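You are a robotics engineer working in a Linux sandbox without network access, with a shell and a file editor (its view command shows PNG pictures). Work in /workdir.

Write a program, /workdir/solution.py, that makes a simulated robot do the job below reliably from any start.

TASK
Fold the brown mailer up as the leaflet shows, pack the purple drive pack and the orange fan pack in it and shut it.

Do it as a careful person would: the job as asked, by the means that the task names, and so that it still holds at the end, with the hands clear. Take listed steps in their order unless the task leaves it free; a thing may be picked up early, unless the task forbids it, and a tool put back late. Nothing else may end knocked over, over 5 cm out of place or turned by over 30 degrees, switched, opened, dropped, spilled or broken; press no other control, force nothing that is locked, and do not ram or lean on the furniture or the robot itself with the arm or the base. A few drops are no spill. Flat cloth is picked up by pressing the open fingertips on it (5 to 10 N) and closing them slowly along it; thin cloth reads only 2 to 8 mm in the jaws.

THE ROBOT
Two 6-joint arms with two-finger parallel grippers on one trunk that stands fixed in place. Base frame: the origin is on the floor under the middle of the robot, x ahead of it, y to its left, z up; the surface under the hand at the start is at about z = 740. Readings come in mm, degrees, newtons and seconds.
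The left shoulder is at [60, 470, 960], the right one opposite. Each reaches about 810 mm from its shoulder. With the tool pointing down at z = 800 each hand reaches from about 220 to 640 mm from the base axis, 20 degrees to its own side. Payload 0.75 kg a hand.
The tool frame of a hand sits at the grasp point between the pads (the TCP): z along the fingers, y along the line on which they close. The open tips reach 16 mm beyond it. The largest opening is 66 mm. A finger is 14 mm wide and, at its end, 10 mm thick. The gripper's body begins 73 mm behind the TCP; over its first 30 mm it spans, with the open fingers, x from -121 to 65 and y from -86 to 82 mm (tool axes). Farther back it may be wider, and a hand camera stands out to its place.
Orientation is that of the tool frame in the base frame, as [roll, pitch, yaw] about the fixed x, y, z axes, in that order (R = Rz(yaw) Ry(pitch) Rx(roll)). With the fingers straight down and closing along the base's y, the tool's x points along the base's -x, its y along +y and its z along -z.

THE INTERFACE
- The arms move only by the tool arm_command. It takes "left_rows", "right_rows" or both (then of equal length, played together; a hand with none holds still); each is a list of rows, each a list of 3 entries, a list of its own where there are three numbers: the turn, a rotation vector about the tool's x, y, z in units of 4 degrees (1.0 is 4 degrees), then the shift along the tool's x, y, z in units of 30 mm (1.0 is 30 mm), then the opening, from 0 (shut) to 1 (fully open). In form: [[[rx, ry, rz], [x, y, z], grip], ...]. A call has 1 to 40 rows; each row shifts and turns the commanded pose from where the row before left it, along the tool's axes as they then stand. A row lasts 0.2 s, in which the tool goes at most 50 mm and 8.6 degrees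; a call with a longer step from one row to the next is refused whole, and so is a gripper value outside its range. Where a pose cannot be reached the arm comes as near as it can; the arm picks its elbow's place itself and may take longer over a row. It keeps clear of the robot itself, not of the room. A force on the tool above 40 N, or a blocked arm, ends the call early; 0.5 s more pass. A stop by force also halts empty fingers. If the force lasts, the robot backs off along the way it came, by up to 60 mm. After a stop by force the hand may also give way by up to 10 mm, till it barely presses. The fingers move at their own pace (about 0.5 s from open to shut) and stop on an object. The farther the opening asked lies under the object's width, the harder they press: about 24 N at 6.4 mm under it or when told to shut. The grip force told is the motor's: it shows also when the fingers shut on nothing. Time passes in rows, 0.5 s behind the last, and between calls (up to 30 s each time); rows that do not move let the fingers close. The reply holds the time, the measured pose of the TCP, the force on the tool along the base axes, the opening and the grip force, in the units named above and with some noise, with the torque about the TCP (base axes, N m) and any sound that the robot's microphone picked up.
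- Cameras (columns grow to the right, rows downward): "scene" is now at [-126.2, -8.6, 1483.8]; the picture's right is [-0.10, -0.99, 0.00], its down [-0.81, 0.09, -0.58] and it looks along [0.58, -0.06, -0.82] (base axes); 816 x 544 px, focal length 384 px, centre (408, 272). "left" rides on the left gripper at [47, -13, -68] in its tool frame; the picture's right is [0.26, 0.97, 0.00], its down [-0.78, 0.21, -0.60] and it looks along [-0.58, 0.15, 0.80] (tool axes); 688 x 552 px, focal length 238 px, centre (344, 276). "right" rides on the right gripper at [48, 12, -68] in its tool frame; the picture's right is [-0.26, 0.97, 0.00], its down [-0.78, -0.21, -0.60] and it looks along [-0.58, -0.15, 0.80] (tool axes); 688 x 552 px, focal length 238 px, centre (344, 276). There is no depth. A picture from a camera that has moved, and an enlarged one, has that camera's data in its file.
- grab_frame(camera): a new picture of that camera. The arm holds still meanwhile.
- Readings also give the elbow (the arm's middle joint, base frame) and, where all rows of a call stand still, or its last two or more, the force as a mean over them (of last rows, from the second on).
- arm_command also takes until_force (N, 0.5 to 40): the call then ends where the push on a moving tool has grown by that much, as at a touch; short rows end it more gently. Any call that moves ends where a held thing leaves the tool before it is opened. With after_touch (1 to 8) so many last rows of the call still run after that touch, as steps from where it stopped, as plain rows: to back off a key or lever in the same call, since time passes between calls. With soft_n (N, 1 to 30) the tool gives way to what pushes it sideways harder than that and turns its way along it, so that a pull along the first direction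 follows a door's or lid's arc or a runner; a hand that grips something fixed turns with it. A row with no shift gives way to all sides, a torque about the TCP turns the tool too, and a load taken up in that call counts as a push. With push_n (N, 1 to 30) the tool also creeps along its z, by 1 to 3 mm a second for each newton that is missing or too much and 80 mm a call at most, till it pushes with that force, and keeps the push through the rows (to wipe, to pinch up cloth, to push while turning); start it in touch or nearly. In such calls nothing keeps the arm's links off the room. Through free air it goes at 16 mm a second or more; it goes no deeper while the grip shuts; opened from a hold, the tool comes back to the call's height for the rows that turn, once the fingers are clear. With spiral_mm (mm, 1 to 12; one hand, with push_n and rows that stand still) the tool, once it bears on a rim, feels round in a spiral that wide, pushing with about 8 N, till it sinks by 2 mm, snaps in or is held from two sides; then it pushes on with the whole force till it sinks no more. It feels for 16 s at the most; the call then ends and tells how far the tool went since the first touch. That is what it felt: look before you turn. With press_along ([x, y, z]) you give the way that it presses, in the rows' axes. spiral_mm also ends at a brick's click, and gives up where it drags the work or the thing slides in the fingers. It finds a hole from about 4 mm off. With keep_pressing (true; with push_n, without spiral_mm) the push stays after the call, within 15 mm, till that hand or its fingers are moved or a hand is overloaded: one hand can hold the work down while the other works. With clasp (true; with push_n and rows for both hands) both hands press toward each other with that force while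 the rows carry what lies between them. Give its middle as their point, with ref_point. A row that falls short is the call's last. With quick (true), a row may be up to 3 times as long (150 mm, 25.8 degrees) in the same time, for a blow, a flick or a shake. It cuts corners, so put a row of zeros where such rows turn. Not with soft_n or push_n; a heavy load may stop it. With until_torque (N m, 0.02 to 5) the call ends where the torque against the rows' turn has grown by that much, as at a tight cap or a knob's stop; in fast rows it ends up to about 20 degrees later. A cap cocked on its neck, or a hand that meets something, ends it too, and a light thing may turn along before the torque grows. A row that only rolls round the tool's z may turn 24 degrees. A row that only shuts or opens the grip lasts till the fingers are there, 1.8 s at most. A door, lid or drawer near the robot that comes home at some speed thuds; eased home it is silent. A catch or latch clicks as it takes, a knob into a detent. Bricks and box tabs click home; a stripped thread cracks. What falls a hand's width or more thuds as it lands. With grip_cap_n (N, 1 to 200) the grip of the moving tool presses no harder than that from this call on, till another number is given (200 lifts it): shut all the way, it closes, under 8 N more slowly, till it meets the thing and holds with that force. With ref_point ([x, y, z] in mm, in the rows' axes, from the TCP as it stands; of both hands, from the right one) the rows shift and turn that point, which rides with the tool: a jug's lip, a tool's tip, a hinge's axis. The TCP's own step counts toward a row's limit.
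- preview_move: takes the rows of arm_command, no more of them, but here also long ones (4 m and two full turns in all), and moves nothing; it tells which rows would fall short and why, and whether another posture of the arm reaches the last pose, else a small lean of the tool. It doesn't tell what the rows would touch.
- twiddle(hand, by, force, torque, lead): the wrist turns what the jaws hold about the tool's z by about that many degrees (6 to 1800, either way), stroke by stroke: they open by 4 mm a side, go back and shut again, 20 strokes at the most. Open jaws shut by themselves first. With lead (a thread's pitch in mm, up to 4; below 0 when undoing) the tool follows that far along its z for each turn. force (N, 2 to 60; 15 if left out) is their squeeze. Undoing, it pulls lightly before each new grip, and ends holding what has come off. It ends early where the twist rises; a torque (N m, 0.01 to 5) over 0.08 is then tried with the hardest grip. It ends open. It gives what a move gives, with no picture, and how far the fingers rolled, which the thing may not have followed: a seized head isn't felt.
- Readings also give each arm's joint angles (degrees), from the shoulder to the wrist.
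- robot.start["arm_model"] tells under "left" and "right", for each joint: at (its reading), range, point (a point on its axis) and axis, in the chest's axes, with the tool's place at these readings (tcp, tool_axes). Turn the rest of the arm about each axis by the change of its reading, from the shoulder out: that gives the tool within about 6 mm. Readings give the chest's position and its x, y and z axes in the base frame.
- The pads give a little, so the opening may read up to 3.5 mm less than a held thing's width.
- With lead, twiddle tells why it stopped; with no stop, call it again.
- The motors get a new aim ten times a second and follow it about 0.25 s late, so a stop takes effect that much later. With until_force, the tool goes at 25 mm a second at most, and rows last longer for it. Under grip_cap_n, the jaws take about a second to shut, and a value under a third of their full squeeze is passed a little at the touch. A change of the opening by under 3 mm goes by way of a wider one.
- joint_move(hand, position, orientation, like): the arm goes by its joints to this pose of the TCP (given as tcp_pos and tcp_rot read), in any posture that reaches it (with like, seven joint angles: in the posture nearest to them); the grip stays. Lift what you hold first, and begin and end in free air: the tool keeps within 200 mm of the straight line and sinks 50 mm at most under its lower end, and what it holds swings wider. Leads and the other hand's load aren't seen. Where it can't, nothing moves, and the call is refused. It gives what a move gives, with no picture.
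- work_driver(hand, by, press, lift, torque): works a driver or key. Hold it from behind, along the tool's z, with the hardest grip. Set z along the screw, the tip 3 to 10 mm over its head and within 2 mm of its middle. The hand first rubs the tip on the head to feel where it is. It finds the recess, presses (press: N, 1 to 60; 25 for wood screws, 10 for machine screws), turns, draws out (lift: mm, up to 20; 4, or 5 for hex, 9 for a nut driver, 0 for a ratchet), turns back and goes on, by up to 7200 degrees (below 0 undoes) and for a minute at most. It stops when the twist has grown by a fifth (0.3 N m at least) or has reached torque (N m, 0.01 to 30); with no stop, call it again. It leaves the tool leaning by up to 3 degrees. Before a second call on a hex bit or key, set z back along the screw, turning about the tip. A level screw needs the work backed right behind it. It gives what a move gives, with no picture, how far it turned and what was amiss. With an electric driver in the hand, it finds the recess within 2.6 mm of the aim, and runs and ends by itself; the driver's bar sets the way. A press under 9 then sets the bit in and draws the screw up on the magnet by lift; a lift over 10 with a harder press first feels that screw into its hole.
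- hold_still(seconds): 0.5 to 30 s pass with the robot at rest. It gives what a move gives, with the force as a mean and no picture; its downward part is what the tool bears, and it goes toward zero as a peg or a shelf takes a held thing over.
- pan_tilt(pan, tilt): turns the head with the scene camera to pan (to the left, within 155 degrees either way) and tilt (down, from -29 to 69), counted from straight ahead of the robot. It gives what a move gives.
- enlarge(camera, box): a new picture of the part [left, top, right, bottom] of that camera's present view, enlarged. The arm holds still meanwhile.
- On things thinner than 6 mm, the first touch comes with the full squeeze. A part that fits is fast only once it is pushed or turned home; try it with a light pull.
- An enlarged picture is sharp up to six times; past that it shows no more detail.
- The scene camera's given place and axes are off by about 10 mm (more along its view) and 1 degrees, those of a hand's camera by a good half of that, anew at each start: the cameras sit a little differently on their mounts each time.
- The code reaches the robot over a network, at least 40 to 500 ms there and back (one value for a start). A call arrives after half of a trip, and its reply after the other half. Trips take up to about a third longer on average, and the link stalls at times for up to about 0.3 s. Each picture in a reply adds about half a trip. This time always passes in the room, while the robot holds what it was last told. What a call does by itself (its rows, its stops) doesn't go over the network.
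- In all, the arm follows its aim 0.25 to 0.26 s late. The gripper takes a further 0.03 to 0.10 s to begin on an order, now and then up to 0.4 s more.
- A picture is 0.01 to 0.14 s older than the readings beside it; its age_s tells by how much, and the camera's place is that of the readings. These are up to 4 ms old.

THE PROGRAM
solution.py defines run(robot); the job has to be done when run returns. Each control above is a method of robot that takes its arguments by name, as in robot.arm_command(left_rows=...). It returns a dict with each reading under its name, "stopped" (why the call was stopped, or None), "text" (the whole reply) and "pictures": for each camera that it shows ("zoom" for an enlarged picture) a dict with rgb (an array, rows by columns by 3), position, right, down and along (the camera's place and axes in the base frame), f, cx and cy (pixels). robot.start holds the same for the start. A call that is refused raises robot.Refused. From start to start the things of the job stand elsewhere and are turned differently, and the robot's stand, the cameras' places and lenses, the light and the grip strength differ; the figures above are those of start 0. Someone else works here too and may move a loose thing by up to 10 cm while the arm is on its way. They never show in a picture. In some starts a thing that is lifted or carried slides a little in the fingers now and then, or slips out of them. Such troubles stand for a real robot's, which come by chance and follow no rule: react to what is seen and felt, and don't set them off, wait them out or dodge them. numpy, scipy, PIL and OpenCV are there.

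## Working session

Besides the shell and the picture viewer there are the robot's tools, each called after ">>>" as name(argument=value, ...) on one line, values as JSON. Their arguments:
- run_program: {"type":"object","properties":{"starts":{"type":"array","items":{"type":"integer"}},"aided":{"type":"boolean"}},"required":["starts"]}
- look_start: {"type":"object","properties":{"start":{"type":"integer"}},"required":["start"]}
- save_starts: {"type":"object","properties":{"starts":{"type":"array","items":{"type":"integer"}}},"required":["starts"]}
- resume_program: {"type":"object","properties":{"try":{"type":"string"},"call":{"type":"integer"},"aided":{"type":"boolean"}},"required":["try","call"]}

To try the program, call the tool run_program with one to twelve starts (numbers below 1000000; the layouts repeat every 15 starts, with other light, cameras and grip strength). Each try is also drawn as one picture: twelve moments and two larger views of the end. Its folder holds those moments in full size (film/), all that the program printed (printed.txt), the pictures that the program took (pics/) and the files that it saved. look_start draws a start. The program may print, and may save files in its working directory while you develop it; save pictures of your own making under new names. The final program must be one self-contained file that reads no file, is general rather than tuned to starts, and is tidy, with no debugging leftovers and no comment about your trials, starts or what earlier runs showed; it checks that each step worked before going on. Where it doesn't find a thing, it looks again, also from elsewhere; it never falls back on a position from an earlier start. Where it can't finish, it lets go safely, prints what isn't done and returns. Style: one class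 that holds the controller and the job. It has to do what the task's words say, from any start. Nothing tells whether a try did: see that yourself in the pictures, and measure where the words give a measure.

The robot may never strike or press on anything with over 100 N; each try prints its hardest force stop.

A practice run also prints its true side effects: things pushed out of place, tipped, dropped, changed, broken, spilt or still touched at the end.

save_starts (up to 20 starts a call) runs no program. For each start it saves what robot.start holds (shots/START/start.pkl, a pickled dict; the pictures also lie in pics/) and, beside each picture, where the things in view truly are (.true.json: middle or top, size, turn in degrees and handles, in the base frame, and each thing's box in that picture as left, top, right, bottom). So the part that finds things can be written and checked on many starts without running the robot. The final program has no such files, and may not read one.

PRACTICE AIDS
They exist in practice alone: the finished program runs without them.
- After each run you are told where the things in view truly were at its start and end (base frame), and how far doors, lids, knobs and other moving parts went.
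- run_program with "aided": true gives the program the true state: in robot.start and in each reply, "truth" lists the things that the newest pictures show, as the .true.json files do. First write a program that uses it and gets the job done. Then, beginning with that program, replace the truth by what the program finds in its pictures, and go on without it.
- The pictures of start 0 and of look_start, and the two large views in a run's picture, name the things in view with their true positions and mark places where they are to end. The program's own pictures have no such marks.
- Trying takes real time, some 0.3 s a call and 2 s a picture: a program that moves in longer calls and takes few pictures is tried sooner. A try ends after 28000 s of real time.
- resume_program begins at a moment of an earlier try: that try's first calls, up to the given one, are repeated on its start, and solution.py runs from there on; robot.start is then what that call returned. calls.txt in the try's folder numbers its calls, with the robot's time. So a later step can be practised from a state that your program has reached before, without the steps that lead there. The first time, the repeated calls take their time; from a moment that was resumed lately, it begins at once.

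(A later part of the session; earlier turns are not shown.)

```bash
cd /workdir; for f in harness.py dry.py reach.py mk2.sh last.sh t8.py refit.py off.py layouts.txt; do echo "#### $f"; cat dev/$f; done; cat /tmp/job.py
```

```text
#### harness.py


# ======================================================================== dev harness
import pickle, copy, base64, traceback, time
np.set_printoptions(precision=1, suppress=True, linewidth=160)
LOG = open('log.txt', 'w')
def log(*a): print(*a, file=LOG, flush=True)
SHORT = {'front wall': 'front', 'back wall': 'back', 'lid': 'lid', 'tuck flap': 'tuck'}
for sn in HANDS:
    for n, k in (('front ear', 'front ear'), ('back ear', 'back ear'), ('outer wall', 'outer'), ('wall top', 'top'), ('inner wall', 'inner'), ('lid wing', 'wing')): SHORT[sn + ' ' + n] = sn + ' ' + k
def abbr(n): return {'front': 'F', 'back': 'B'}.get(n, n if ' ' not in n else n[0].upper() + ''.join(w[0] for w in n.split()[1:]))
class Dev(MailerJob):
    shown = {}; n = 0; CK = {}; verbose = True; T = {}; last = None; nv = 0; VIEWS = []
    def call(self, name, **a):
        Dev.n += 1; r = super().call(name, **a)
        for l in r['text'].split('\n'):
            if any(w in l for w in ('sound', 'heard', 'short', 'click', 'thud')): log('   !!', Dev.n, l[:150])
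        if r['stopped']: log('   !! stop', Dev.n, r['stopped'][:150])
        if name in ('grab_frame', 'enlarge'):
            for t in r.get('truth', []): Dev.T[t['name']] = t
        return r
    def truth(self):
        o = []; A = {}
        for t in self.reading.get('truth', []):
            if t['name'] == 'brown mailer':
                o.append(f"base{np.round((vec(*t['centre']) - self.frame()[0]) @ self.frame()[1]).astype(int)} {(t['yaw'] + 90 - self.x[2] + 180) % 360 - 180:.0f}" + (f" tilt{t['tilt']}" if t['tilt'] else ''))
            elif 'now' in t and t['name'][13:] in SHORT: A[SHORT[t['name'][13:]]] = t['now']
        self.A = {**getattr(self, 'A', {}), **A}
        return ' '.join(o + [f'{abbr(n)}={A[n]:.0f}' for n in self.names if n in A and abs(A[n] - Dev.shown.get(n, 0)) > 1.9 and not Dev.shown.update({n: A[n]})])
    def tell(self, hs=()):
        o = f'#{Dev.n}'
        for h in hs:
            p = self.aimed(h)[0]
            o += f" {h[0]}{np.round(p).astype(int)} e{self.tip(h) - p} F{np.round(vec(*self.reading[h + '_contact_force']) @ self.frame()[1]).astype(int)} w{self.reading[h + '_gripper_width']:.1f}"
        t = self.truth()
        if hs or t != Dev.last: log(o, '|', t if t != Dev.last else '')
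        Dev.last = t
    def play(self, tracks):
        try: super().play(tracks)
        finally:
            if self.verbose and not getattr(self, 'quiet', 0): self.tell(tracks)
    def squeeze(self, h, *a, **k):
        super().squeeze(h, *a, **k)
        if self.verbose: self.tell([h])
    def travel(self, *a, **k):
        self.quiet = getattr(self, 'quiet', 0) + 1
        try: super().travel(*a, **k)
        finally: self.quiet -= 1
    def clearance(self, *a):
        c = super().clearance(*a)
        if c < 8 and c < getattr(self, 'minc', 99) - 1: self.minc = c; log('   clearance', round(c, 1), 'at', Dev.n)
        return c
    def fit(self, view, commit=True):
        x0, P0 = self.x.copy(), self.P.copy(); s = super().fit(view, commit)
        if commit:
            t = self.truth(); Dev.last = t
            est = ' '.join(f'{abbr(n)}={self.angle(n):.0f}' for n in self.names[1:] if abs(self.angle(n)) > 2 and abs(self.angle(n) - self.A.get(n, 0)) > 3)
            log(f"#{Dev.n} v{Dev.nv} {view['camera']} {s:.2f} pose{self.x[:3]} d{self.x[:3] - x0[:3]} | {t}", '| EST ' + est if est else '')
            cv2.imwrite(f'v{Dev.nv:03d}.jpg', view['rgb'][:, :, ::-1], [1, 97])
            Dev.VIEWS.append(dict({k: v for k, v in view.items() if k not in ('rgb', 'layers', 'hues')}, white=dict(self.white), i=Dev.nv, x0=x0, P0=P0, x=self.x.copy(), A=dict(self.A), mounts=self.mounts, aim=dict(self.aim), grip=dict(self.grip)))
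            pickle.dump(Dev.VIEWS, open('views.pkl', 'wb')); Dev.nv += 1
        return s
    def zoom(self, p=(20, 0, 30), r=150):
        o, M = self.frame(); self.picture('scene', o + M @ vec(*p), r); self.tell()
    def see(self, h): self.picture(h); self.tell()
    def wait(self, t): self.call('hold_still', seconds=t); self.tell()
    def cheat(self):
        self.truth()
        for n, a in self.A.items(): self.doubt(self.index(n), 1, a)
    def mark(self, name):
        d = {k: v for k, v in self.__dict__.items() if k in ('x', 'P', 'sent', 'aim', 'load', 'grip', 'white', 'trim', 'held', 'slack', 'mounts', 'A', 'packs', 'others', 'done', 'whole_scene', 'edge')}
        if 'whole_scene' in d: d['whole_scene'] = {k: (v if k != 'rgb' else v.shape) for k, v in d['whole_scene'].items() if k not in ('layers', 'hues')}
        d['reading'] = {k: v for k, v in self.reading.items() if k not in ('pictures', 'arm_model', 'truth', 'text')}
        Dev.CK[name] = (Dev.n, copy.deepcopy(d)); pickle.dump(Dev.CK, open('ck.pkl', 'wb')); log(f'== {name} call {Dev.n} t={self.reading["time"]:.0f}')
def run(robot):
    if 'RESUME' in globals():
        j = Dev.__new__(Dev); j.robot = robot; j.random = np.random.default_rng(0); j.white = {}; j.slack = np.zeros(61); j.held = dict.fromkeys(HANDS); j.trim = dict.fromkeys(HANDS, 0.); j.build_model()
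        sig = lambda r: np.r_[r['left_tcp_pos'], r['right_tcp_pos'], r['time']]
        Dev.n, d = min(pickle.loads(base64.b64decode(RESUME)), key=lambda c: 0)
        j.__dict__.update(d); j.reading.update(robot.start)
        j.whole_scene['rgb'] = np.zeros(j.whole_scene['rgb'], 'u1')
    else: j = Dev(robot)
    try: job(j)
    except Failed as e: log('FAILED', e); print('FAILED', e); j.zoom()
    except Exception: log(traceback.format_exc()); print('CRASH')
#### dry.py
"""dry.py [x,y,yaw ...]: run solution.py's job on a kinematic mock."""
import sys,os,pickle,io
os.makedirs('/tmp/dry',exist_ok=True); os.chdir('/tmp/dry')
src=open('/workdir/solution.py').read(); exec(compile(src,'solution.py','exec'))
S=pickle.load(open('/workdir/shots/8/start.pkl','rb'))
DRY=True
class Mock(Dev):
    def call(s,name,**a):
        s.reading['text']='click'; Dev.n+=1; s.rows+=len(a.get('left_rows') or a.get('right_rows') or []); return {'stopped':None,'text':''}
    def joints(s,h): return s.aim[h] if h in s.aim else MailerJob.joints(s,h)
    def look(s,c,*a,**k): return 1.
    def view_of_mailer(s,c): return None
    def fit(s,v,commit=True): return 1.
    def fit_fingertips(s,v): return True
    def find_blank(s): pass
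    def picture(s,*a): pass
    def tell(s,hs=()): pass
    def cheat(s): pass
    def truth(s): s.A={"lid":99}; return ""
    def zoom(s,*a): pass
    def measure(s,*a,**k): return True
    def mark(s,n): s.stage=n
    def solve(s,h,p,R):
        q=MailerJob.solve(s,h,p,R)
        if q is None:
            o,M=s.frame(); r=s.inverse(h,o+M@(p-TIP*R[:,2]),M@R); s.why=None if r is None else (r-s.error(h)).round()
        return q
    def note(s,k,v,w):
        k=(s.stage,k)
        if v<s.worst.get(k,(1e9,))[0]: s.worst[k]=(v,w)
    def clearance(s,j,g):
        c=MailerJob.clearance(s,j,g); s.note('hands',c-10,s.line()); return 99
    def line(s):
        f=sys._getframe(); L=[]
        while f:
            if f.f_code.co_filename=='solution.py' and f.f_code.co_name not in('play','move','go','travel'): L.append(f.f_lineno)
            f=f.f_back
        return L[:2]
    def play(s,tracks):
        Rs,ts=s.placed(s.x)
        for h,t in tracks.items():
            for q,g,F in t:
                p,R=s.forward(h,q)[:2]; X=s.body_points(h,g)@R.T+p; B=X[:6*63]
                s.note(h[0]+' platform',np.maximum(X[:,0]-184,X[:,2]-846).min(),s.line()); s.note(h[0]+' table',B[:,2].min()-TABLE-20,s.line())
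                s.note(h[0]+' elbow',q[2]-18,s.line()); s.note(h[0]+' wrist',q[4]-12,s.line()); s.note(h[0]+' limit',min((q-LOW)[[0,1,3,5]].min(),(HIGH-q).min())-5,s.line()+[int(np.argmin(np.minimum(q-LOW,HIGH-q)))])
                for k,(n,l) in enumerate(s.hulls):
                    Y=(B-ts[k])@Rs[k]; d=np.maximum((Y[:,:2]@n.T-l).max(1),np.abs(Y[:,2]-1)-1); i=d.argmin(); s.note(h[0]+' '+['rail','motor','D405','arm','cube','wrist'][i//63]+'/'+abbr(s.names[k]),d[i]-6,s.line())
        MailerJob.play(s,tracks)
for P in ([tuple(map(float,a.split(','))) for a in sys.argv[1:]] or [(345,-30,0),(385,-20,0),(345,20,0),(385,90,0)]):
    j=Mock(type("R",(),dict(start=S,preview_move=lambda **k:dict(text="")))); j.worst={}; j.stage=''; j.rows=0; j.x[:3]=P; j.A={}
    if 'RESUME' in globals() and len(sys.argv)==1:
        d=pickle.loads(base64.b64decode(RESUME))[0][1]; j.__dict__.update(d); P=j.x[:3].round()
    else:
        for h in HANDS: j.aim[h]=j.inverse(h,vec(330,390*SIDE[h],996),down(0,0))
    try: job(j); e=''
    except Failed as x: e=f'FAILED {x} q={getattr(j,"why","")} {[f.lineno for f in traceback.extract_tb(x.__traceback__) if f.filename=="solution.py" and f.name not in("play","move","go","travel")]}'
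    print(P,f'{j.rows/5:.0f}s',e,'; '.join(f'{k[1]} {v:.0f} {w}' for k,(v,w) in j.worst.items() if v<0))
    if 'RESUME' in globals() and len(sys.argv)==1: break
#### reach.py
"""reach.py x,y,yaw ...: joint / platform / hand margins of solution.py's job per step (fast, never fails on limits)"""
src=open('/workdir/dev/dry.py').read(); exec(src[:src.index('for P in')])
import multiprocessing as mp
def solve(s,h,p,R):
    o,M=s.frame(); q=s.inverse(h,o+M@(p-TIP*R[:,2]),M@R)
    f=sys._getframe(1).f_code.co_name
    if f not in('move','travel'): return MailerJob.solve(s,h,p,R)
    return q
def where():
    f=sys._getframe(); L=[]
    while f:
        if f.f_code.co_filename=='solution.py' and f.f_code.co_name not in('play','move','go','travel','steps','set_down','pry'): L.append(f'{f.f_code.co_name}:{f.f_lineno}')
        f=f.f_back
    return L[0]
def play(s,tracks):
    w=where(); s.stage=w.split(':')[0]; w=w.split(':')[1]
    for h,t in tracks.items():
        for q,g,F in t[::-2]:
            p,R=s.forward(h,q)[:2]; X=s.body_points(h,g)[:6*63]@R.T+p
            s.note(h[0]+' plat',np.maximum(X[:,0]-180,X[:,2]-845).min(),w); s.note(h[0]+' q4',q[4]-6,w)
            m=np.minimum(q-LOW,HIGH-q); s.note(h[0]+f' q{m.argmin()}',m.min()-3,w); s.note(h[0]+' q2',q[2]-15,w)
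            s.note('hands',MailerJob.clearance(s,{**s.aim,h:q},{**s.grip,h:g})-8,w)
        s.aim[h],s.grip[h],s.load[h]=t[-1]
Mock.solve=solve; Mock.play=play; Mock.room=lambda s,*a:99
def one(P):
    j=Mock(type("R",(),dict(start=S))); j.worst={}; j.stage=''; j.rows=0; j.x[:3]=P; j.A={}
    for h in HANDS: j.aim[h]=j.inverse(h,vec(330,390*SIDE[h],996),down(0,0))
    try: job(j); e=''
    except Failed as x: e=f'FAILED {x} {[f.name for f in traceback.extract_tb(x.__traceback__)][2:4]}'
    return f'{P} {e} '+'; '.join(f'{k[0]}:{w} {k[1]} {v:.0f}' for k,(v,w) in j.worst.items() if v<-.5)
with mp.Pool(2) as pool:
    for r in pool.imap(one,[tuple(map(int,a.split(','))) for a in sys.argv[1:]]): print(r,flush=True)
#### mk2.sh
# mk2.sh [RUNDIR MARK] < job   -> dev solution.py
cd /workdir; cat src/[a-y]*.py dev/harness.py > solution.py; cat >> solution.py
if [ -n "$1" ]; then python3 -c "
import pickle,base64,sys,glob
d=sorted(glob.glob('runs/$1*'))[-1]; c=pickle.load(open(d+'/ck.pkl','rb'))['$2']; print('resume',d,'call',c[0],file=sys.stderr)
print('RESUME=',repr(base64.b64encode(pickle.dumps([c])).decode()))" >> solution.py; fi
python3 -c "import ast;ast.parse(open('solution.py').read())"
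#### last.sh
# last.sh START [cols scale firstPic]   (T=lines, W=width)
R=$(ls -d /workdir/runs/*_start$1 | tail -1); basename $R; cat $R/log.txt | cut -c1-${W:-220} | tail -${T:-200}; python3 2>/dev/null /workdir/dev/mont.py ${2:-3} ${3:-.6} $(ls $R/pics/*.png | tail -n ${4:-6})
#### t8.py
exec(open('/workdir/dev/off.py').read())
import json,os
def pic(f):
    d=json.load(open(f[:-4]+'.json')); d['rgb']=cv2.imread(f)[:,:,::-1].copy(); return d
ims=[]
for s in range(15):
    S=pickle.load(open(f'shots/{s}/start.pkl','rb')); j=new(S)
    r=sorted(glob.glob(f'runs/02[12]_start{s}/pics/*scene.png') or glob.glob(f'runs/017_start{s}/pics/*scene.png'))
    P=dict(S['pictures']['scene'])
    if r: P['rgb']=cv2.imread(r[1])[:,:,::-1].copy()
    v=j.whole_scene=j.prepare(P,'scene'); sc,pose=j.match_blank(v); j.doubt(POSE,(20,20,4),pose); j.fit(v)
    for n in PACKS:
        k=j.spot(v,n)
        if k is not None: j.packs[n]=k
    j.map_bench(); t=time.time(); plan=j.plan_drag(); print(s,bool(r),j.x[:3].round(),'edge',j.edge,[p.round() for p in plan],list(j.packs),round(time.time()-t,1))
    im=j.top_view(v,v['rgb'],BENCH_X,BENCH_Y,0); im[j.things]=(255,0,0); im[:,np.abs(BENCH_X-j.edge).argmin()]=(0,255,255)
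    for p in plan[-1:] or [j.x[:3]]:
        for c in ((j.footprint(p,True)-(BENCH_X[0],BENCH_Y[0]))/CELL).astype(int): cv2.circle(im,tuple(c),0,(0,0,255))
    im=np.ascontiguousarray(im.transpose(1,0,2)[::-1,::-1]); cv2.putText(im,str(s),(3,15),0,.5,(255,255,0),2); ims.append(im)
ims.append(im*0); cv2.imwrite('/tmp/m.png',np.vstack([np.hstack(ims[i:i+4]) for i in range(0,16,4)])[:,:,::-1])
#### refit.py
exec(open('/workdir/dev/off.py').read())
S=pickle.load(open('/workdir/shots/8/start.pkl','rb'))
def load(run,i):
    d=sorted(glob.glob(f'/workdir/runs/{run}*'))[-1]; v=pickle.load(open(d+'/views.pkl','rb'))[i]
    j=new(S); j.mounts=v['mounts']; j.x,j.P=v['x0'].copy(),v['P0'].copy()
    w=j.prepare(dict(v,rgb=cv2.imread(d+f'/v{i:03d}.jpg')[:,:,::-1]),v['camera']); w['joints']=v['joints']
    return j,w
#### off.py
import sys,glob,pickle,time,numpy as np,cv2
np.set_printoptions(precision=1,suppress=True,linewidth=200)
src=''.join(open(f).read() for f in sorted(glob.glob('/workdir/src/*.py')))
open('/tmp/job_src.py','w').write(src); exec(compile(src,'/tmp/job_src.py','exec'))
def new(start):
    return MailerJob(type('R',(),dict(start=start)))
def draw(j,view,x=None,x0=None,txt=''):
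    im=np.ascontiguousarray(view['rgb']).copy(); im[view['layers'][...,2]<.5,2]=90
    if x0 is not None:
        for p in j.edges(view,x0)['pixels']: cv2.circle(im,tuple(np.rint(p).astype(int)),1,(0,0,255),-1)
    e=j.edges(view,j.x if x is None else x)
    if len(e['pixels'])>1:
        s,f=j.strengths(view,e,8)
        for p,o,k,w in zip(e['pixels'],e['outline'],s[:,6:11].max(1),e['weight']):
            if w>0: cv2.circle(im,tuple(np.rint(p).astype(int)),2 if k>.5 else 1,((0,200,0) if o else (0,220,255)) if k>.5 else (255,0,0),-1)
    cv2.putText(im,txt,(5,im.shape[0]-10),0,.8,(255,255,0),2); return im
def sheet(ims,cols=3,sc=.6,f='/tmp/m.png'):
    w=int(816*sc); h=int(552*sc); W=np.zeros((h*((len(ims)+cols-1)//cols),w*cols,3),'u1')
    for i,im in enumerate(ims):
        im=cv2.resize(im,None,fx=sc,fy=sc,interpolation=cv2.INTER_AREA)[:h,:w]; W[i//cols*h:i//cols*h+im.shape[0],i%cols*w:i%cols*w+im.shape[1]]=im
    cv2.imwrite(f,W[:,:,::-1])
#### layouts.txt
398.0,115.0,30.0
330.0,-18.0,14.0
334.0,105.0,-10.0
366.0,-50.0,-3.0
321.0,50.0,31.0
344.0,103.0,-23.0
340.0,0.0,-16.0
402.0,-7.0,-34.0
330.0,-57.0,-2.0
379.0,54.0,-22.0
392.0,6.0,-6.0
353.0,-73.0,28.0
324.0,5.0,10.0
289.0,-82.0,-14.0
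291.0,47.0,-36.0

def job(j):
    j.mark('front'); FH,BH=('right','left') if j.x[1]>0 else ('left','right'); j.raise_front(FH); j.park(FH,90); j.park(BH)
    j.mark('back'); j.raise_back(BH)
    j.mark('ears'); j.hold_lid('left'); j.fold_ear('right','front',136); j.fold_ear('right','back',148); j.free_lid('left'); j.hold_lid('right'); j.fold_ear('left','front',136); j.fold_ear('left','back',148)
    for h in HANDS:
        j.mark('side'+h[0])
        if h=='right': j.free_lid('right'); j.hold_lid('left')
        j.raise_side(h); j.roll_side(h); j.seat_tab(h); j.expect({f'{h} {n}':90 for n in ('outer','top','inner')}); j.steps(h,(83,100,0,22))
    j.free_lid('left'); j.mark('put'); j.park('left'); j.put('right',-55,PACKS['orange'],0); j.park('right'); j.put('left',28,PACKS['purple'],0)
    j.mark('shut'); a='left' if j.x[1]>0 else 'right'; b=OTHER[a]; j.park('left'); j.hold_lid(a); j.crease_tuck(b); j.fold_wing(b); j.free_lid(a); j.hold_rim(b); j.fold_wing(a); j.lower_lid(a); j.tuck_in(a)
```

```bash
cd /workdir; for r in 043 044 046 048; do echo "## $r"; cut -c1-170 runs/${r}_start10/log.txt | grep -E "\| +[a-zA-Z]|==|!!" | tail -42; done | head -150
```

```text
## 043
#202 r[   0 -175   28] e[0.8 2.2 1.8] F[ 1  0 -1] w0.1 | base[0 0 1] -0 Ro=32
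#203 r[   0 -150   38] e[-0.1  2.3  1.1] F[1 0 0] w0.1 | base[0 0 1] -0 Ro=44 Rt=4 Ri=47
#204 r[   0 -128   45] e[0.3 2.6 1.4] F[ 0 -1 -1] w0.1 | base[0 0 1] -0 Ro=66 Rt=2 Ri=36
#205 r[   0 -112   48] e[0.7 1.8 1.5] F[ 0 -1 -2] w0.1 | base[0 0 1] -0 Ro=83
#206 r[   0 -110   60] e[-0.1  2.   0.9] F[-1 -2 -1] w0.1 | base[0 0 1] -0 Ro=85
#207 r[   0 -106   71] e[-0.5  2.7  1.3] F[0 0 0] w0.1 | base[0 0 1] -0
#208 r[  0 -99  71] e[-0.   3.3  1.9] F[-1 -1 -1] w0.1 | base[0 0 1] -0 Rfe=90 Ro=90 Ri=40
#209 r[  0 -96  66] e[0.9 3.8 4.4] F[0 0 2] w0.1 | base[0 0 1] -0 Rt=8 Ri=57
#210 r[  0 -95  62] e[0.9 3.8 4.9] F[1 3 3] w0.1 | base[0 0 1] -0 Rt=11 Ri=74
#211 r[  0 -95  61] e[1.  2.  0.6] F[ 2  0 12] w0.1 | base[0 0 1] -0 Ro=83 Rt=79 Ri=32
#212 r[  0 -92  58] e[1.1 5.7 3. ] F[ 3 -2 18] w0.1 | base[0 0 1] -0 Rfe=107 Ro=90 Rt=87 Ri=15
#213 r[  0 -92  58] e[1.3 3.5 2.8] F[ 4  3 22] w0.1 | base[0 0 1] -0 Rfe=101 Ro=87 Rt=92 Ri=8
#215 r[  0 -92  58] e[0.5 0.1 3.1] F[-1 -1  4] w0.1 | base[-1  0  1] -0 Rfe=89 Ro=84 Rt=89 Ri=19
#216 r[   0 -105   85] e[-0.7  1.4 -0.5] F[0 1 0] w0.1 | base[-1  0  1] -0 Ro=52 Rt=56 Ri=27
#217 r[   0 -154  100] e[-0.2  0.4 -0.6] F[-1 -1 -1] w30.0 | base[-1  0  1] -0
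#219 r[   0 -123   77] e[-0.8  0.6  0.2] F[ 0 -2 -1] w65.6 | base[-1  0  1] -0 Ri=31
#220 r[   0 -107   69] e[-0.3  0.4  0.1] F[ 0  0 -1] w65.6 | base[-1  0  1] -0 Ro=56 Rt=64 Ri=34
#221 r[  0 -95  57] e[-0.9  0.5 -0.3] F[-1 -1 -1] w62.6 | base[-1  0  1] -0 Ro=61 Rt=70 Ri=39
#222 r[  0 -84  50] e[-0.2  0.6 -0.5] F[0 0 0] w45.9 | base[-1  0  1] -0 Ro=78
#223 r[  0 -82  39] e[-0.2  0.8  0.9] F[-1 -2 -1] w33.0 | base[-1  0  1] -0 F=87 Ro=86 Rt=80 Ri=49
#224 r[  0 -87  30] e[0.1 1.9 1.7] F[1 3 0] w22.3 | base[-1  0  1] -0 Ro=89 Rt=97 Ri=56
#225 r[  0 -86  22] e[-0.7  1.5  1.2] F[1 1 0] w27.5 | base[-1  0  1] -0
#226 r[  0 -87  18] e[-0.4  2.3  0.7] F[1 1 0] w26.7 | base[-1  0  1] -0 Rt=100 Ri=59
#227 r[  0 -94  18] e[-2.3  5.7  0.8] F[ 0  3 -1] w20.1 | base[ 0 -1  1] -0 Rt=97 Ri=68
#228 r[  0 -94  18] e[-1.3  2.5  0.9] F[0 2 0] w5.7 | base[ 1 -1  1] -0 Rt=72 Ri=108
#229 r[  0 -94  18] e[-1.5  2.4  1. ] F[-2  0  0] w6.2 | base[ 1 -1  1] -0
   !! 230 heard: click
#230 r[  0 -94  12] e[-1.2  1.9 -0.9] F[ 2  6 13] w6.3 | base[ 1 -1  1] -0 Rt=93 Ri=87
#231 r[  0 -94  12] e[-1.3  1.6 -0.8] F[2 4 2] w6.3 | base[ 1 -1  1] -0
#233 r[  0 -93  90] e[ 0.5  2.  -1.3] F[2 3 0] w22.2 | base[ 1 -1  1] 1
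#242 v1 scene 0.89 pose[397.9   5.4  -5. ] d[-0.7 -2.2  0.9] | base[ 2 -1  1] -0 | EST lid=-16 Lfe=84 Lbe=83 Ri=90
== box call 242 t=721
#252 r[  6 -55  16] e[ 1.2 -0.5 -0.9] F[-1 -1  0] w48.9 | base[ 2 -1  2] -0 tilt1 lid=-19
#253 r[  7 -55   8] e[ 0.2 -0.7  1.7] F[0 0 1] w48.9 | base[ 2 -1  1] -0 lid=-24
#254 r[  7 -55   8] e[ 0.7 -0.4  2. ] F[1 2 2] w57.4 | base[ 4 -1  1] -0 F=82 B=82 Rt=89 Ri=91
#255 r[ -8 -55 108] e[ 1.3 -0.2 -2.5] F[2 3 1] w57.4 | base[ 2 -1  1] -1
#258 v2 scene 0.71 pose[408.1   3.8  -5.7] d[10.3 -1.6 -0.8] | base[-8 -1  1] -0 | EST F=89 B=87 Lfe=84 Lbe=83
#269 l[ 7 28  8] e[ 0.1 -0.4 -0.8] F[ 2 -3  2] w36.3 | base[-6 -2  1] -0
#270 l[ 7 28  8] e[-0.9 -0.1  0.2] F[-1  1  0] w45.3 | base[-2 -3  1] 1
#271 l[ -8  28 108] e[-1.   0.5 -1.5] F[-3  2 -1] w45.3 | base[-3 -2  1] 1
#274 v3 scene 0.74 pose[413.1   1.4  -5.1] d[ 4.9 -2.4  0.6] | base[-8  0  1] 0 | EST F=89 B=87 Lfe=84 Lbe=83
== packed call 275 t=804
## 044
#276 v0 scene 0.85 pose[407.6   3.6  -5.6] d[-5.4  2.2 -0.5] | base[-1 -1  1] -0 Lt=88 Rt=89 | EST Lbe=86 Rfe=84 Rbe=93
#277 v1 scene 0.85 pose[407.7   3.6  -5.6] d[ 0.1  0.  -0. ] | base[-1 -1  1] -0 | EST Lt=92 Rfe=84 Rbe=93
#280 v2 right 0.54 pose[408.8   4.1  -5.3] d[1.1 0.5 0.3] | base[-2 -1  1] -1 F=83 B=83 lid=-22 Rfe=89 Rbe=89 Ro=89 Ri=91 | EST lid=-26 Lt=93 Li=88 Rfe=84 Rbe=94
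#281 r[ 80 -68 103] e[ 0.7 -0.7 -1.3] F[ 2  1 -2] w29.9 | base[-2 -1  1] -1 Lbe=89
#282 r[ 80 -68 103] e[ 1.   0.3 -0.2] F[1 0 0] w1.6 | base[ 0 -1  2] 0
#283 r[ 69 -68 107] e[ 2.9 -2.3 -1.1] F[ 3  0 11] w1.6 | base[-3 -3  1] -1 lid=-16
== held call 283 t=824
#285 v3 left 0.84 pose[404.3   0.9  -6.8] d[-4.6 -3.2 -1.5] | base[1 0 1] 1 | EST Lfe=86 Lbe=81 Lt=97 Li=88 Rfe=83 Rbe=93 Rt=81
#288 l[ 52  63 147] e[-0.2  0.   1. ] F[2 0 3] w0.9 | base[0 1 1] 1 tuck=107
#290 l[ 67  63 175] e[-0.6 -0.1  0.2] F[ 0  0 -1] w1.0 | base[-1  1  2] 2 tuck=59
#291 l[ 67  63 175] e[-0.6 -0.1  0.3] F[ 0  0 -1] w30.2 | base[-1  1  1] 1
#294 r[ 66 -68 108] e[ 0.8 -0.6 -1.2] F[1 0 0] w1.5 | base[-2 -1  2] -0 lid=-11
#295 r[ 66 -68 108] e[ 0.4  0.2 -2.4] F[ 3  1 -2] w39.4 | base[-2 -1  1] -0 lid=-18
#296 r[  66 -165  108] e[-1.4  0.  -3.3] F[-2  0 -1] w39.4 | base[-2 -1  1] -0 Lo=89 Li=91
#297 v4 scene 0.91 pose[403.4   1.9  -7.3] d[-0.9  1.  -0.5] | base[-1 -2  1] 0 | EST Lbe=81 Lt=97 Li=84 Rfe=84 Rbe=93 Rt=84 Ri=96
== creased call 297 t=867
#300 v5 left 0.75 pose[402.    1.1  -7.2] d[-1.3 -0.9  0. ] | base[ 0 -1  1] 0 | EST Lfe=85 Lbe=73 Lt=96 Li=82 Rfe=84 Rbe=93 Rt=84 Ri=96
#304 v6 right 0.64 pose[402.1   6.   -7.6] d[ 0.   4.9 -0.4] | base[ 1 -6  1] 1 | EST F=87 Lfe=85 Lbe=74 Lt=97 Li=81 Rfe=77 Ro=93 Rt=92 Ri=96
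#307 l[ 78 122 105] e[-1.2 -0.  -3. ] F[ 3 -1 -1] w0.0 r[  78 -122  105] e[-0.5 -0.4 -3. ] F[0 0 0] w0.0 | base[-9 -5  1] -0
#308 l[ 59 120 108] e[-1.3  0.5 -1.7] F[ 0  0 -1] w0.0 r[  59 -120  108] e[-0.  -0.1 -2.9] F[ 1  1 -1] w0.0 | base[-29  -5   1] -0 Lw=3
#309 l[ 45 113 110] e[-1.3  1.2 -1.5] F[-1  0 -1] w0.0 r[  45 -113  110] e[-0.5 -0.7 -2.6] F[ 1  0 -1] w0.0 | base[-44  -4   1] -0
#310 l[ 36 104 111] e[ 1.1  4.4 -2. ] F[1 4 0] w0.0 r[  36 -104  111] e[ 2.7 -2.4 -2.9] F[ 3 -3 -2] w0.0 | base[-51  -2   1] 1
#311 l[ 18  94 110] e[ 9.5 15.9 -0.8] F[-3 13  1] w0.0 r[ 18 -94 110] e[11.1 -9.1 -2.3] F[  2 -12   0] w0.0 | base[-59   1   1] 1 Lw=5 Rw=3
#312 l[  6  86 107] e[16.8 24.4  2.9] F[-1 21  4] w0.0 r[  6 -86 107] e[ 20.5 -14.6   1.1] F[  3 -24   6] w0.0 | base[-61   2   1] 1 lid=-20
#313 l[-7 85 96] e[-0.7  0.4 -2.2] F[-1 -1 -1] w0.0 r[ -7 -85  96] e[-0.5  0.6 -1.5] F[-1 -1  0] w0.0 | base[-117   -1    1] -3 B=91 lid=-22 Lw=-3 Rw=-19
#314 l[-17  86  82] e[-0.5  0.8 -1.4] F[ 0  0 -1] w0.0 r[-17 -86  82] e[ 0.3  0.8 -0. ] F[-1 -1  0] w0.0 | base[-117   -1    1] -3
#316 l[-19 142  72] e[-1.7  0.8 -0.5] F[-1  0  0] w0.0 r[ -19 -142   72] e[-0.5  0.7 -1.5] F[ 0  0 -1] w0.0 | base[-117   -1    1] -3 Lfe=89
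#317 | base[-117   -1    1] -3
#319 v7 scene 0.43 pose[383.8   5.8 -11. ] d[-18.3  -0.1  -3.4] | base[-99  -4   1] -0 | EST F=88 lid=37 Lfe=85 Lbe=73 Lo=86 Lt=97 Li=81 Lw=85 Rfe=76 Ro=95 Ri=97 Rw=84
== lowered call 319 t=916
## 046
#285 v0 left 0.82 pose[406.9   1.2  -6.4] d[-1.9 -2.9 -1.1] | base[-1  0  1] 0 F=83 B=83 lid=-16 Lt=88 Rfe=89 Rbe=89 Ro=89 Rt=88 Ri=91 
#295 l[102 124  97] e[ 0.6 -0.4 -0.6] F[1 0 0] w0.1 | base[-3  1  1] 0 tuck=59 Lbe=89
#296 l[ 67  42 112] e[ 0.4 -0.6 -1.7] F[ 2 -1  0] w21.9 | base[-4  0  1] 0 Li=91 Lw=159
#298 l[ 53  42 117] e[-2.2 -0.1 -2.6] F[0 1 0] w66.2 | base[-4  0  1] 0 tilt1 Lw=94
#299 l[ 53 125 117] e[-1.1  0.2 -2.2] F[ 1  0 -2] w66.2 | base[-4  0  1] 0 tilt1 Lo=89
#300 r[ 66 -68 108] e[ 0.3  0.1 -1.9] F[-1 -1  0] w1.6 | base[-3  0  2] -1 lid=-11
#301 r[ 66 -68 108] e[ 1.1 -0.4 -1.5] F[ 0 -1  0] w40.1 | base[-3  0  1] -1 lid=-17
#302 r[  66 -165  108] e[-0.6 -0.7 -2.9] F[-1  0 -1] w40.1 | base[-3  0  1] -1
#303 v1 scene 0.90 pose[405.    2.5  -7.3] d[-1.9  1.3 -0.9] | base[-1 -2  1] 0 Lfe=89 
== wing1 call 303 t=900
#307 v2 left 0.87 pose[404.3   2.4  -7.4] d[-0.7 -0.1 -0.1] | base[ 0 -1  1] 0 
#310 v3 scene 0.90 pose[404.7   2.6  -7.3] d[0.4 0.2 0.1] | base[-1 -2  1] 0 
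#314 r[ 103 -124   96] e[ 0.6 -0.5 -1.1] F[ 2  1 -1] w0.1 | base[-2 -2  1] 0
#315 r[ 68 -42 111] e[ 1.7 -0.7 -1.7] F[1 1 0] w21.9 | base[-2 -2  1] 0 lid=-21 Rw=156
#317 r[ 54 -42 118] e[-0.5 -0.3 -3.8] F[-1 -1  0] w65.8 | base[-2 -2  1] 0 Rw=93
#318 r[  54 -125  118] e[-0.9 -0.6 -2.9] F[-1  0 -1] w65.8 | base[-2 -2  1] 0
#319 v4 scene 0.90 pose[404.4   2.3  -7.2] d[-0.4 -0.3  0.1] | base[-1 -2  1] 0 
== wing2 call 319 t=948
#323 r[ 90 -15 126] e[ 3.  -1.1  3.2] F[ 1 -1  0] w0.0 | base[-1 -2  1] 0 B=88 lid=-11 tuck=47
#324 r[-13 -15  81] e[ 2.1 -1.2 -0.5] F[-1  0  0] w0.0 | base[-2 -2  1] -1 B=91 lid=71 tuck=45
#326 r[ 43 -15 135] e[-0.1 -0.7 -1.5] F[0 0 0] w0.0 | base[-2 -2  1] -1 lid=42
#327 v5 scene 0.88 pose[403.5   2.1  -7.6] d[-0.9 -0.3 -0.3] | base[-1 -1  1] -0 | EST lid=36 tuck=59
== lowered call 327 t=984
#331 r[-19 -10 124] e[-1.1 -0.3 -1.3] F[-2 -2  0] w40.7 | base[-1 -1  1] -0 lid=45 tuck=53
#332 r[-19 -10 118] e[-1.8  0.8  0.2] F[0 2 2] w39.2 | base[-1 -1  1] -0 lid=48 tuck=58
#333 r[-21 -10 109] e[-2.9  1.2 -0.1] F[-1  2  1] w38.4 | base[ 0 -2  1] 1 B=90 lid=57 tuck=73
#334 r[-19 -10 101] e[-3.   0.1 -0.6] F[-2 -1  0] w36.3 | base[ 5 -4  1] 4 lid=64
#335 r[-18 -10  95] e[-3.9  0.2 -0.9] F[-2 -2  1] w31.4 | base[ 8 -5  1] 6 lid=70
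#336 r[-21 -10  88] e[-3.  -0.  -0.4] F[-1  0  1] w31.0 | base[ 9 -6  1] 6 lid=75
#337 r[-24 -10  83] e[-2.3 -0.5 -0.5] F[ 0 -1  1] w31.1 | base[ 9 -6  1] 7 lid=78 tuck=66
#338 r[-26 -10  80] e[-1.3  0.1  0.4] F[0 1 1] w30.3 | base[ 9 -6  1] 7 tuck=69
#339 r[-33 -10  79] e[0.8 0.7 1.1] F[1 2 1] w38.4 | base[ 9 -6  1] 7 lid=75 tuck=57
#340 r[-41 -10  74] e[0.5 0.5 1.2] F[ 0  0 -1] w49.4 | base[ 9 -6  1] 7 lid=78
#341 r[-46 -10  65] e[0.6 0.9 2.4] F[2 2 2] w54.3 | base[ 9 -6  1] 7 lid=83 tuck=50
#342 r[-46 -10  55] e[0.8 0.6 5.8] F[0 0 3] w54.3 | base[ 9 -6  1] 7 lid=85 tuck=32
#343 r[-46 -10  54] e[0.4 0.4 4.5] F[ 0 -1 10] w54.6 | base[ 9 -6  1] 7 tuck=13
#345 r[-46 -10 104] e[-0.9 -0.7 -1.5] F[ 0 -1 -1] w54.3 | base[ 9 -6  1] 7 lid=60 tuck=35
#346 | base[ 9 -6  1] 7
#349 l[ 1 98 62] e[-0.2 -0.4 -0.5] F[ 2 -1  0] w59.8 | base[10 -8  1] 6 B=91 lid=54
#352 | base[10 -8  1] 6
#353 v6 scene 0.87 pose[413.   -5.1  -1.7] d[ 9.5 -7.2  5.8] | base[-1 -2  1] -0 | EST lid=85 tuck=86
## 048
#285 v0 left 0.82 pose[406.7   1.6  -6.3] d[-2.1 -2.5 -1. ] | base[-1 -1  1] 0 F=83 B=83 lid=-16 Lt=88 Rfe=89 Rbe=89 Ro=89 Rt=88 Ri=91 
#303 v1 scene 0.90 pose[404.1   2.6  -6.9] d[-2.7  0.9 -0.6] | base[-1 -2  1] -0 Lfe=89 Lbe=89 Lo=89 Li=91 Lw=93 | EST tuck=69
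== wing1 call 303 t=899
#307 v2 left 0.87 pose[403.3   2.4  -7. ] d[-0.7 -0.2 -0.1] | base[ 0 -1  1] 0 | EST tuck=68
#318 v3 scene 0.89 pose[403.2   0.9  -6.6] d[-0.2 -1.5  0.4] | base[-1 -2  1] -0 Rw=94 | EST tuck=71
== wing2 call 318 t=946
#322 r[ 94 -10 134] e[ 1.2 -0.4 -1.7] F[4 5 0] w0.0 | base[-1 -2  1] -0 lid=-11 tuck=67
#323 r[-14 -10  94] e[1.4 0.5 0.3] F[-1  0  0] w0.0 | base[-2 -2  1] -0 B=91 lid=62 tuck=71
#325 r[ 52 -10 134] e[ 0.9 -1.2 -1.4] F[-1 -2 -1] w0.0 | base[-2 -2  1] -0 lid=35
#326 v4 scene 0.91 pose[402.4   0.5  -6.9] d[-0.8 -0.4 -0.3] | base[-1 -2  1] -0 
== lowered call 326 t=981
#330 r[-22  15 125] e[-0.5  0.3 -1.7] F[1 1 1] w48.8 | base[-1 -2  1] -0 lid=38 tuck=76
#331 r[-23  15 115] e[-2.5 -0.1 -2.1] F[-2 -3  0] w48.5 | base[-1 -2  1] -0 lid=43 tuck=87
#332 r[-20  15 108] e[-2.7  0.5 -1.2] F[-1  0  0] w46.8 | base[-1 -2  1] -0 tuck=102
#333 r[-18  15 100] e[-3.8  1.5 -0.7] F[-1 -1  0] w39.9 | base[-1 -2  1] -0 lid=46 tuck=115
#334 r[-23  15  92] e[-3.9  0.7 -1.2] F[-2  0  1] w38.6 | base[-1 -2  1] -0 lid=51
#335 r[-26  15  86] e[-3.1  0.3 -0.9] F[0 2 0] w33.5 | base[-1 -2  1] -0 lid=57
#336 r[-29  15  82] e[-3.4  0.4 -0.2] F[0 1 0] w31.2 | base[-1 -2  1] -0 lid=62 tuck=111
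#337 r[-31  15  79] e[-2.9  1.2  0.3] F[-1  1  2] w26.9 | base[ 0 -3  1] -0 lid=66
#338 r[-37  15  78] e[2.4 0.6 2.5] F[1 0 0] w38.5 | base[ 0 -3  1] -0 tuck=100
#339 r[-45  15  72] e[1.8 0.3 3. ] F[-1 -1  1] w48.7 | base[-1 -3  1] -0 lid=73
#340 r[-49  15  63] e[1.2 0.1 0.9] F[-1 -1  0] w54.1 | base[-1 -3  1] -0 lid=84 tuck=94
#341 r[-49  15  53] e[ 0.6 -0.4  0.9] F[ 0 -1  1] w54.1 | base[-1 -3  1] -0 lid=90 tuck=89
#342 r[-49  15  53] e[ 0.2 -0.8 -0.8] F[ 0 -1  6] w54.4 | base[-1 -3  1] -0
#344 r[-49  15 103] e[-0.8  0.5 -2.4] F[ 0  2 -1] w53.8 | base[-1 -2  1] -0
#348 l[ 1 99 62] e[ 2.9 -0.2  1.1] F[ 2 -2  0] w59.9 | base[ 0 -6  1] -0
#352 v5 scene 0.92 pose[403.5  -3.9  -6.9] d[ 1.2 -4.4 -0. ] | base[-1 -2  1] -0 | EST Rw=90
== shut call 352 t=1077
```

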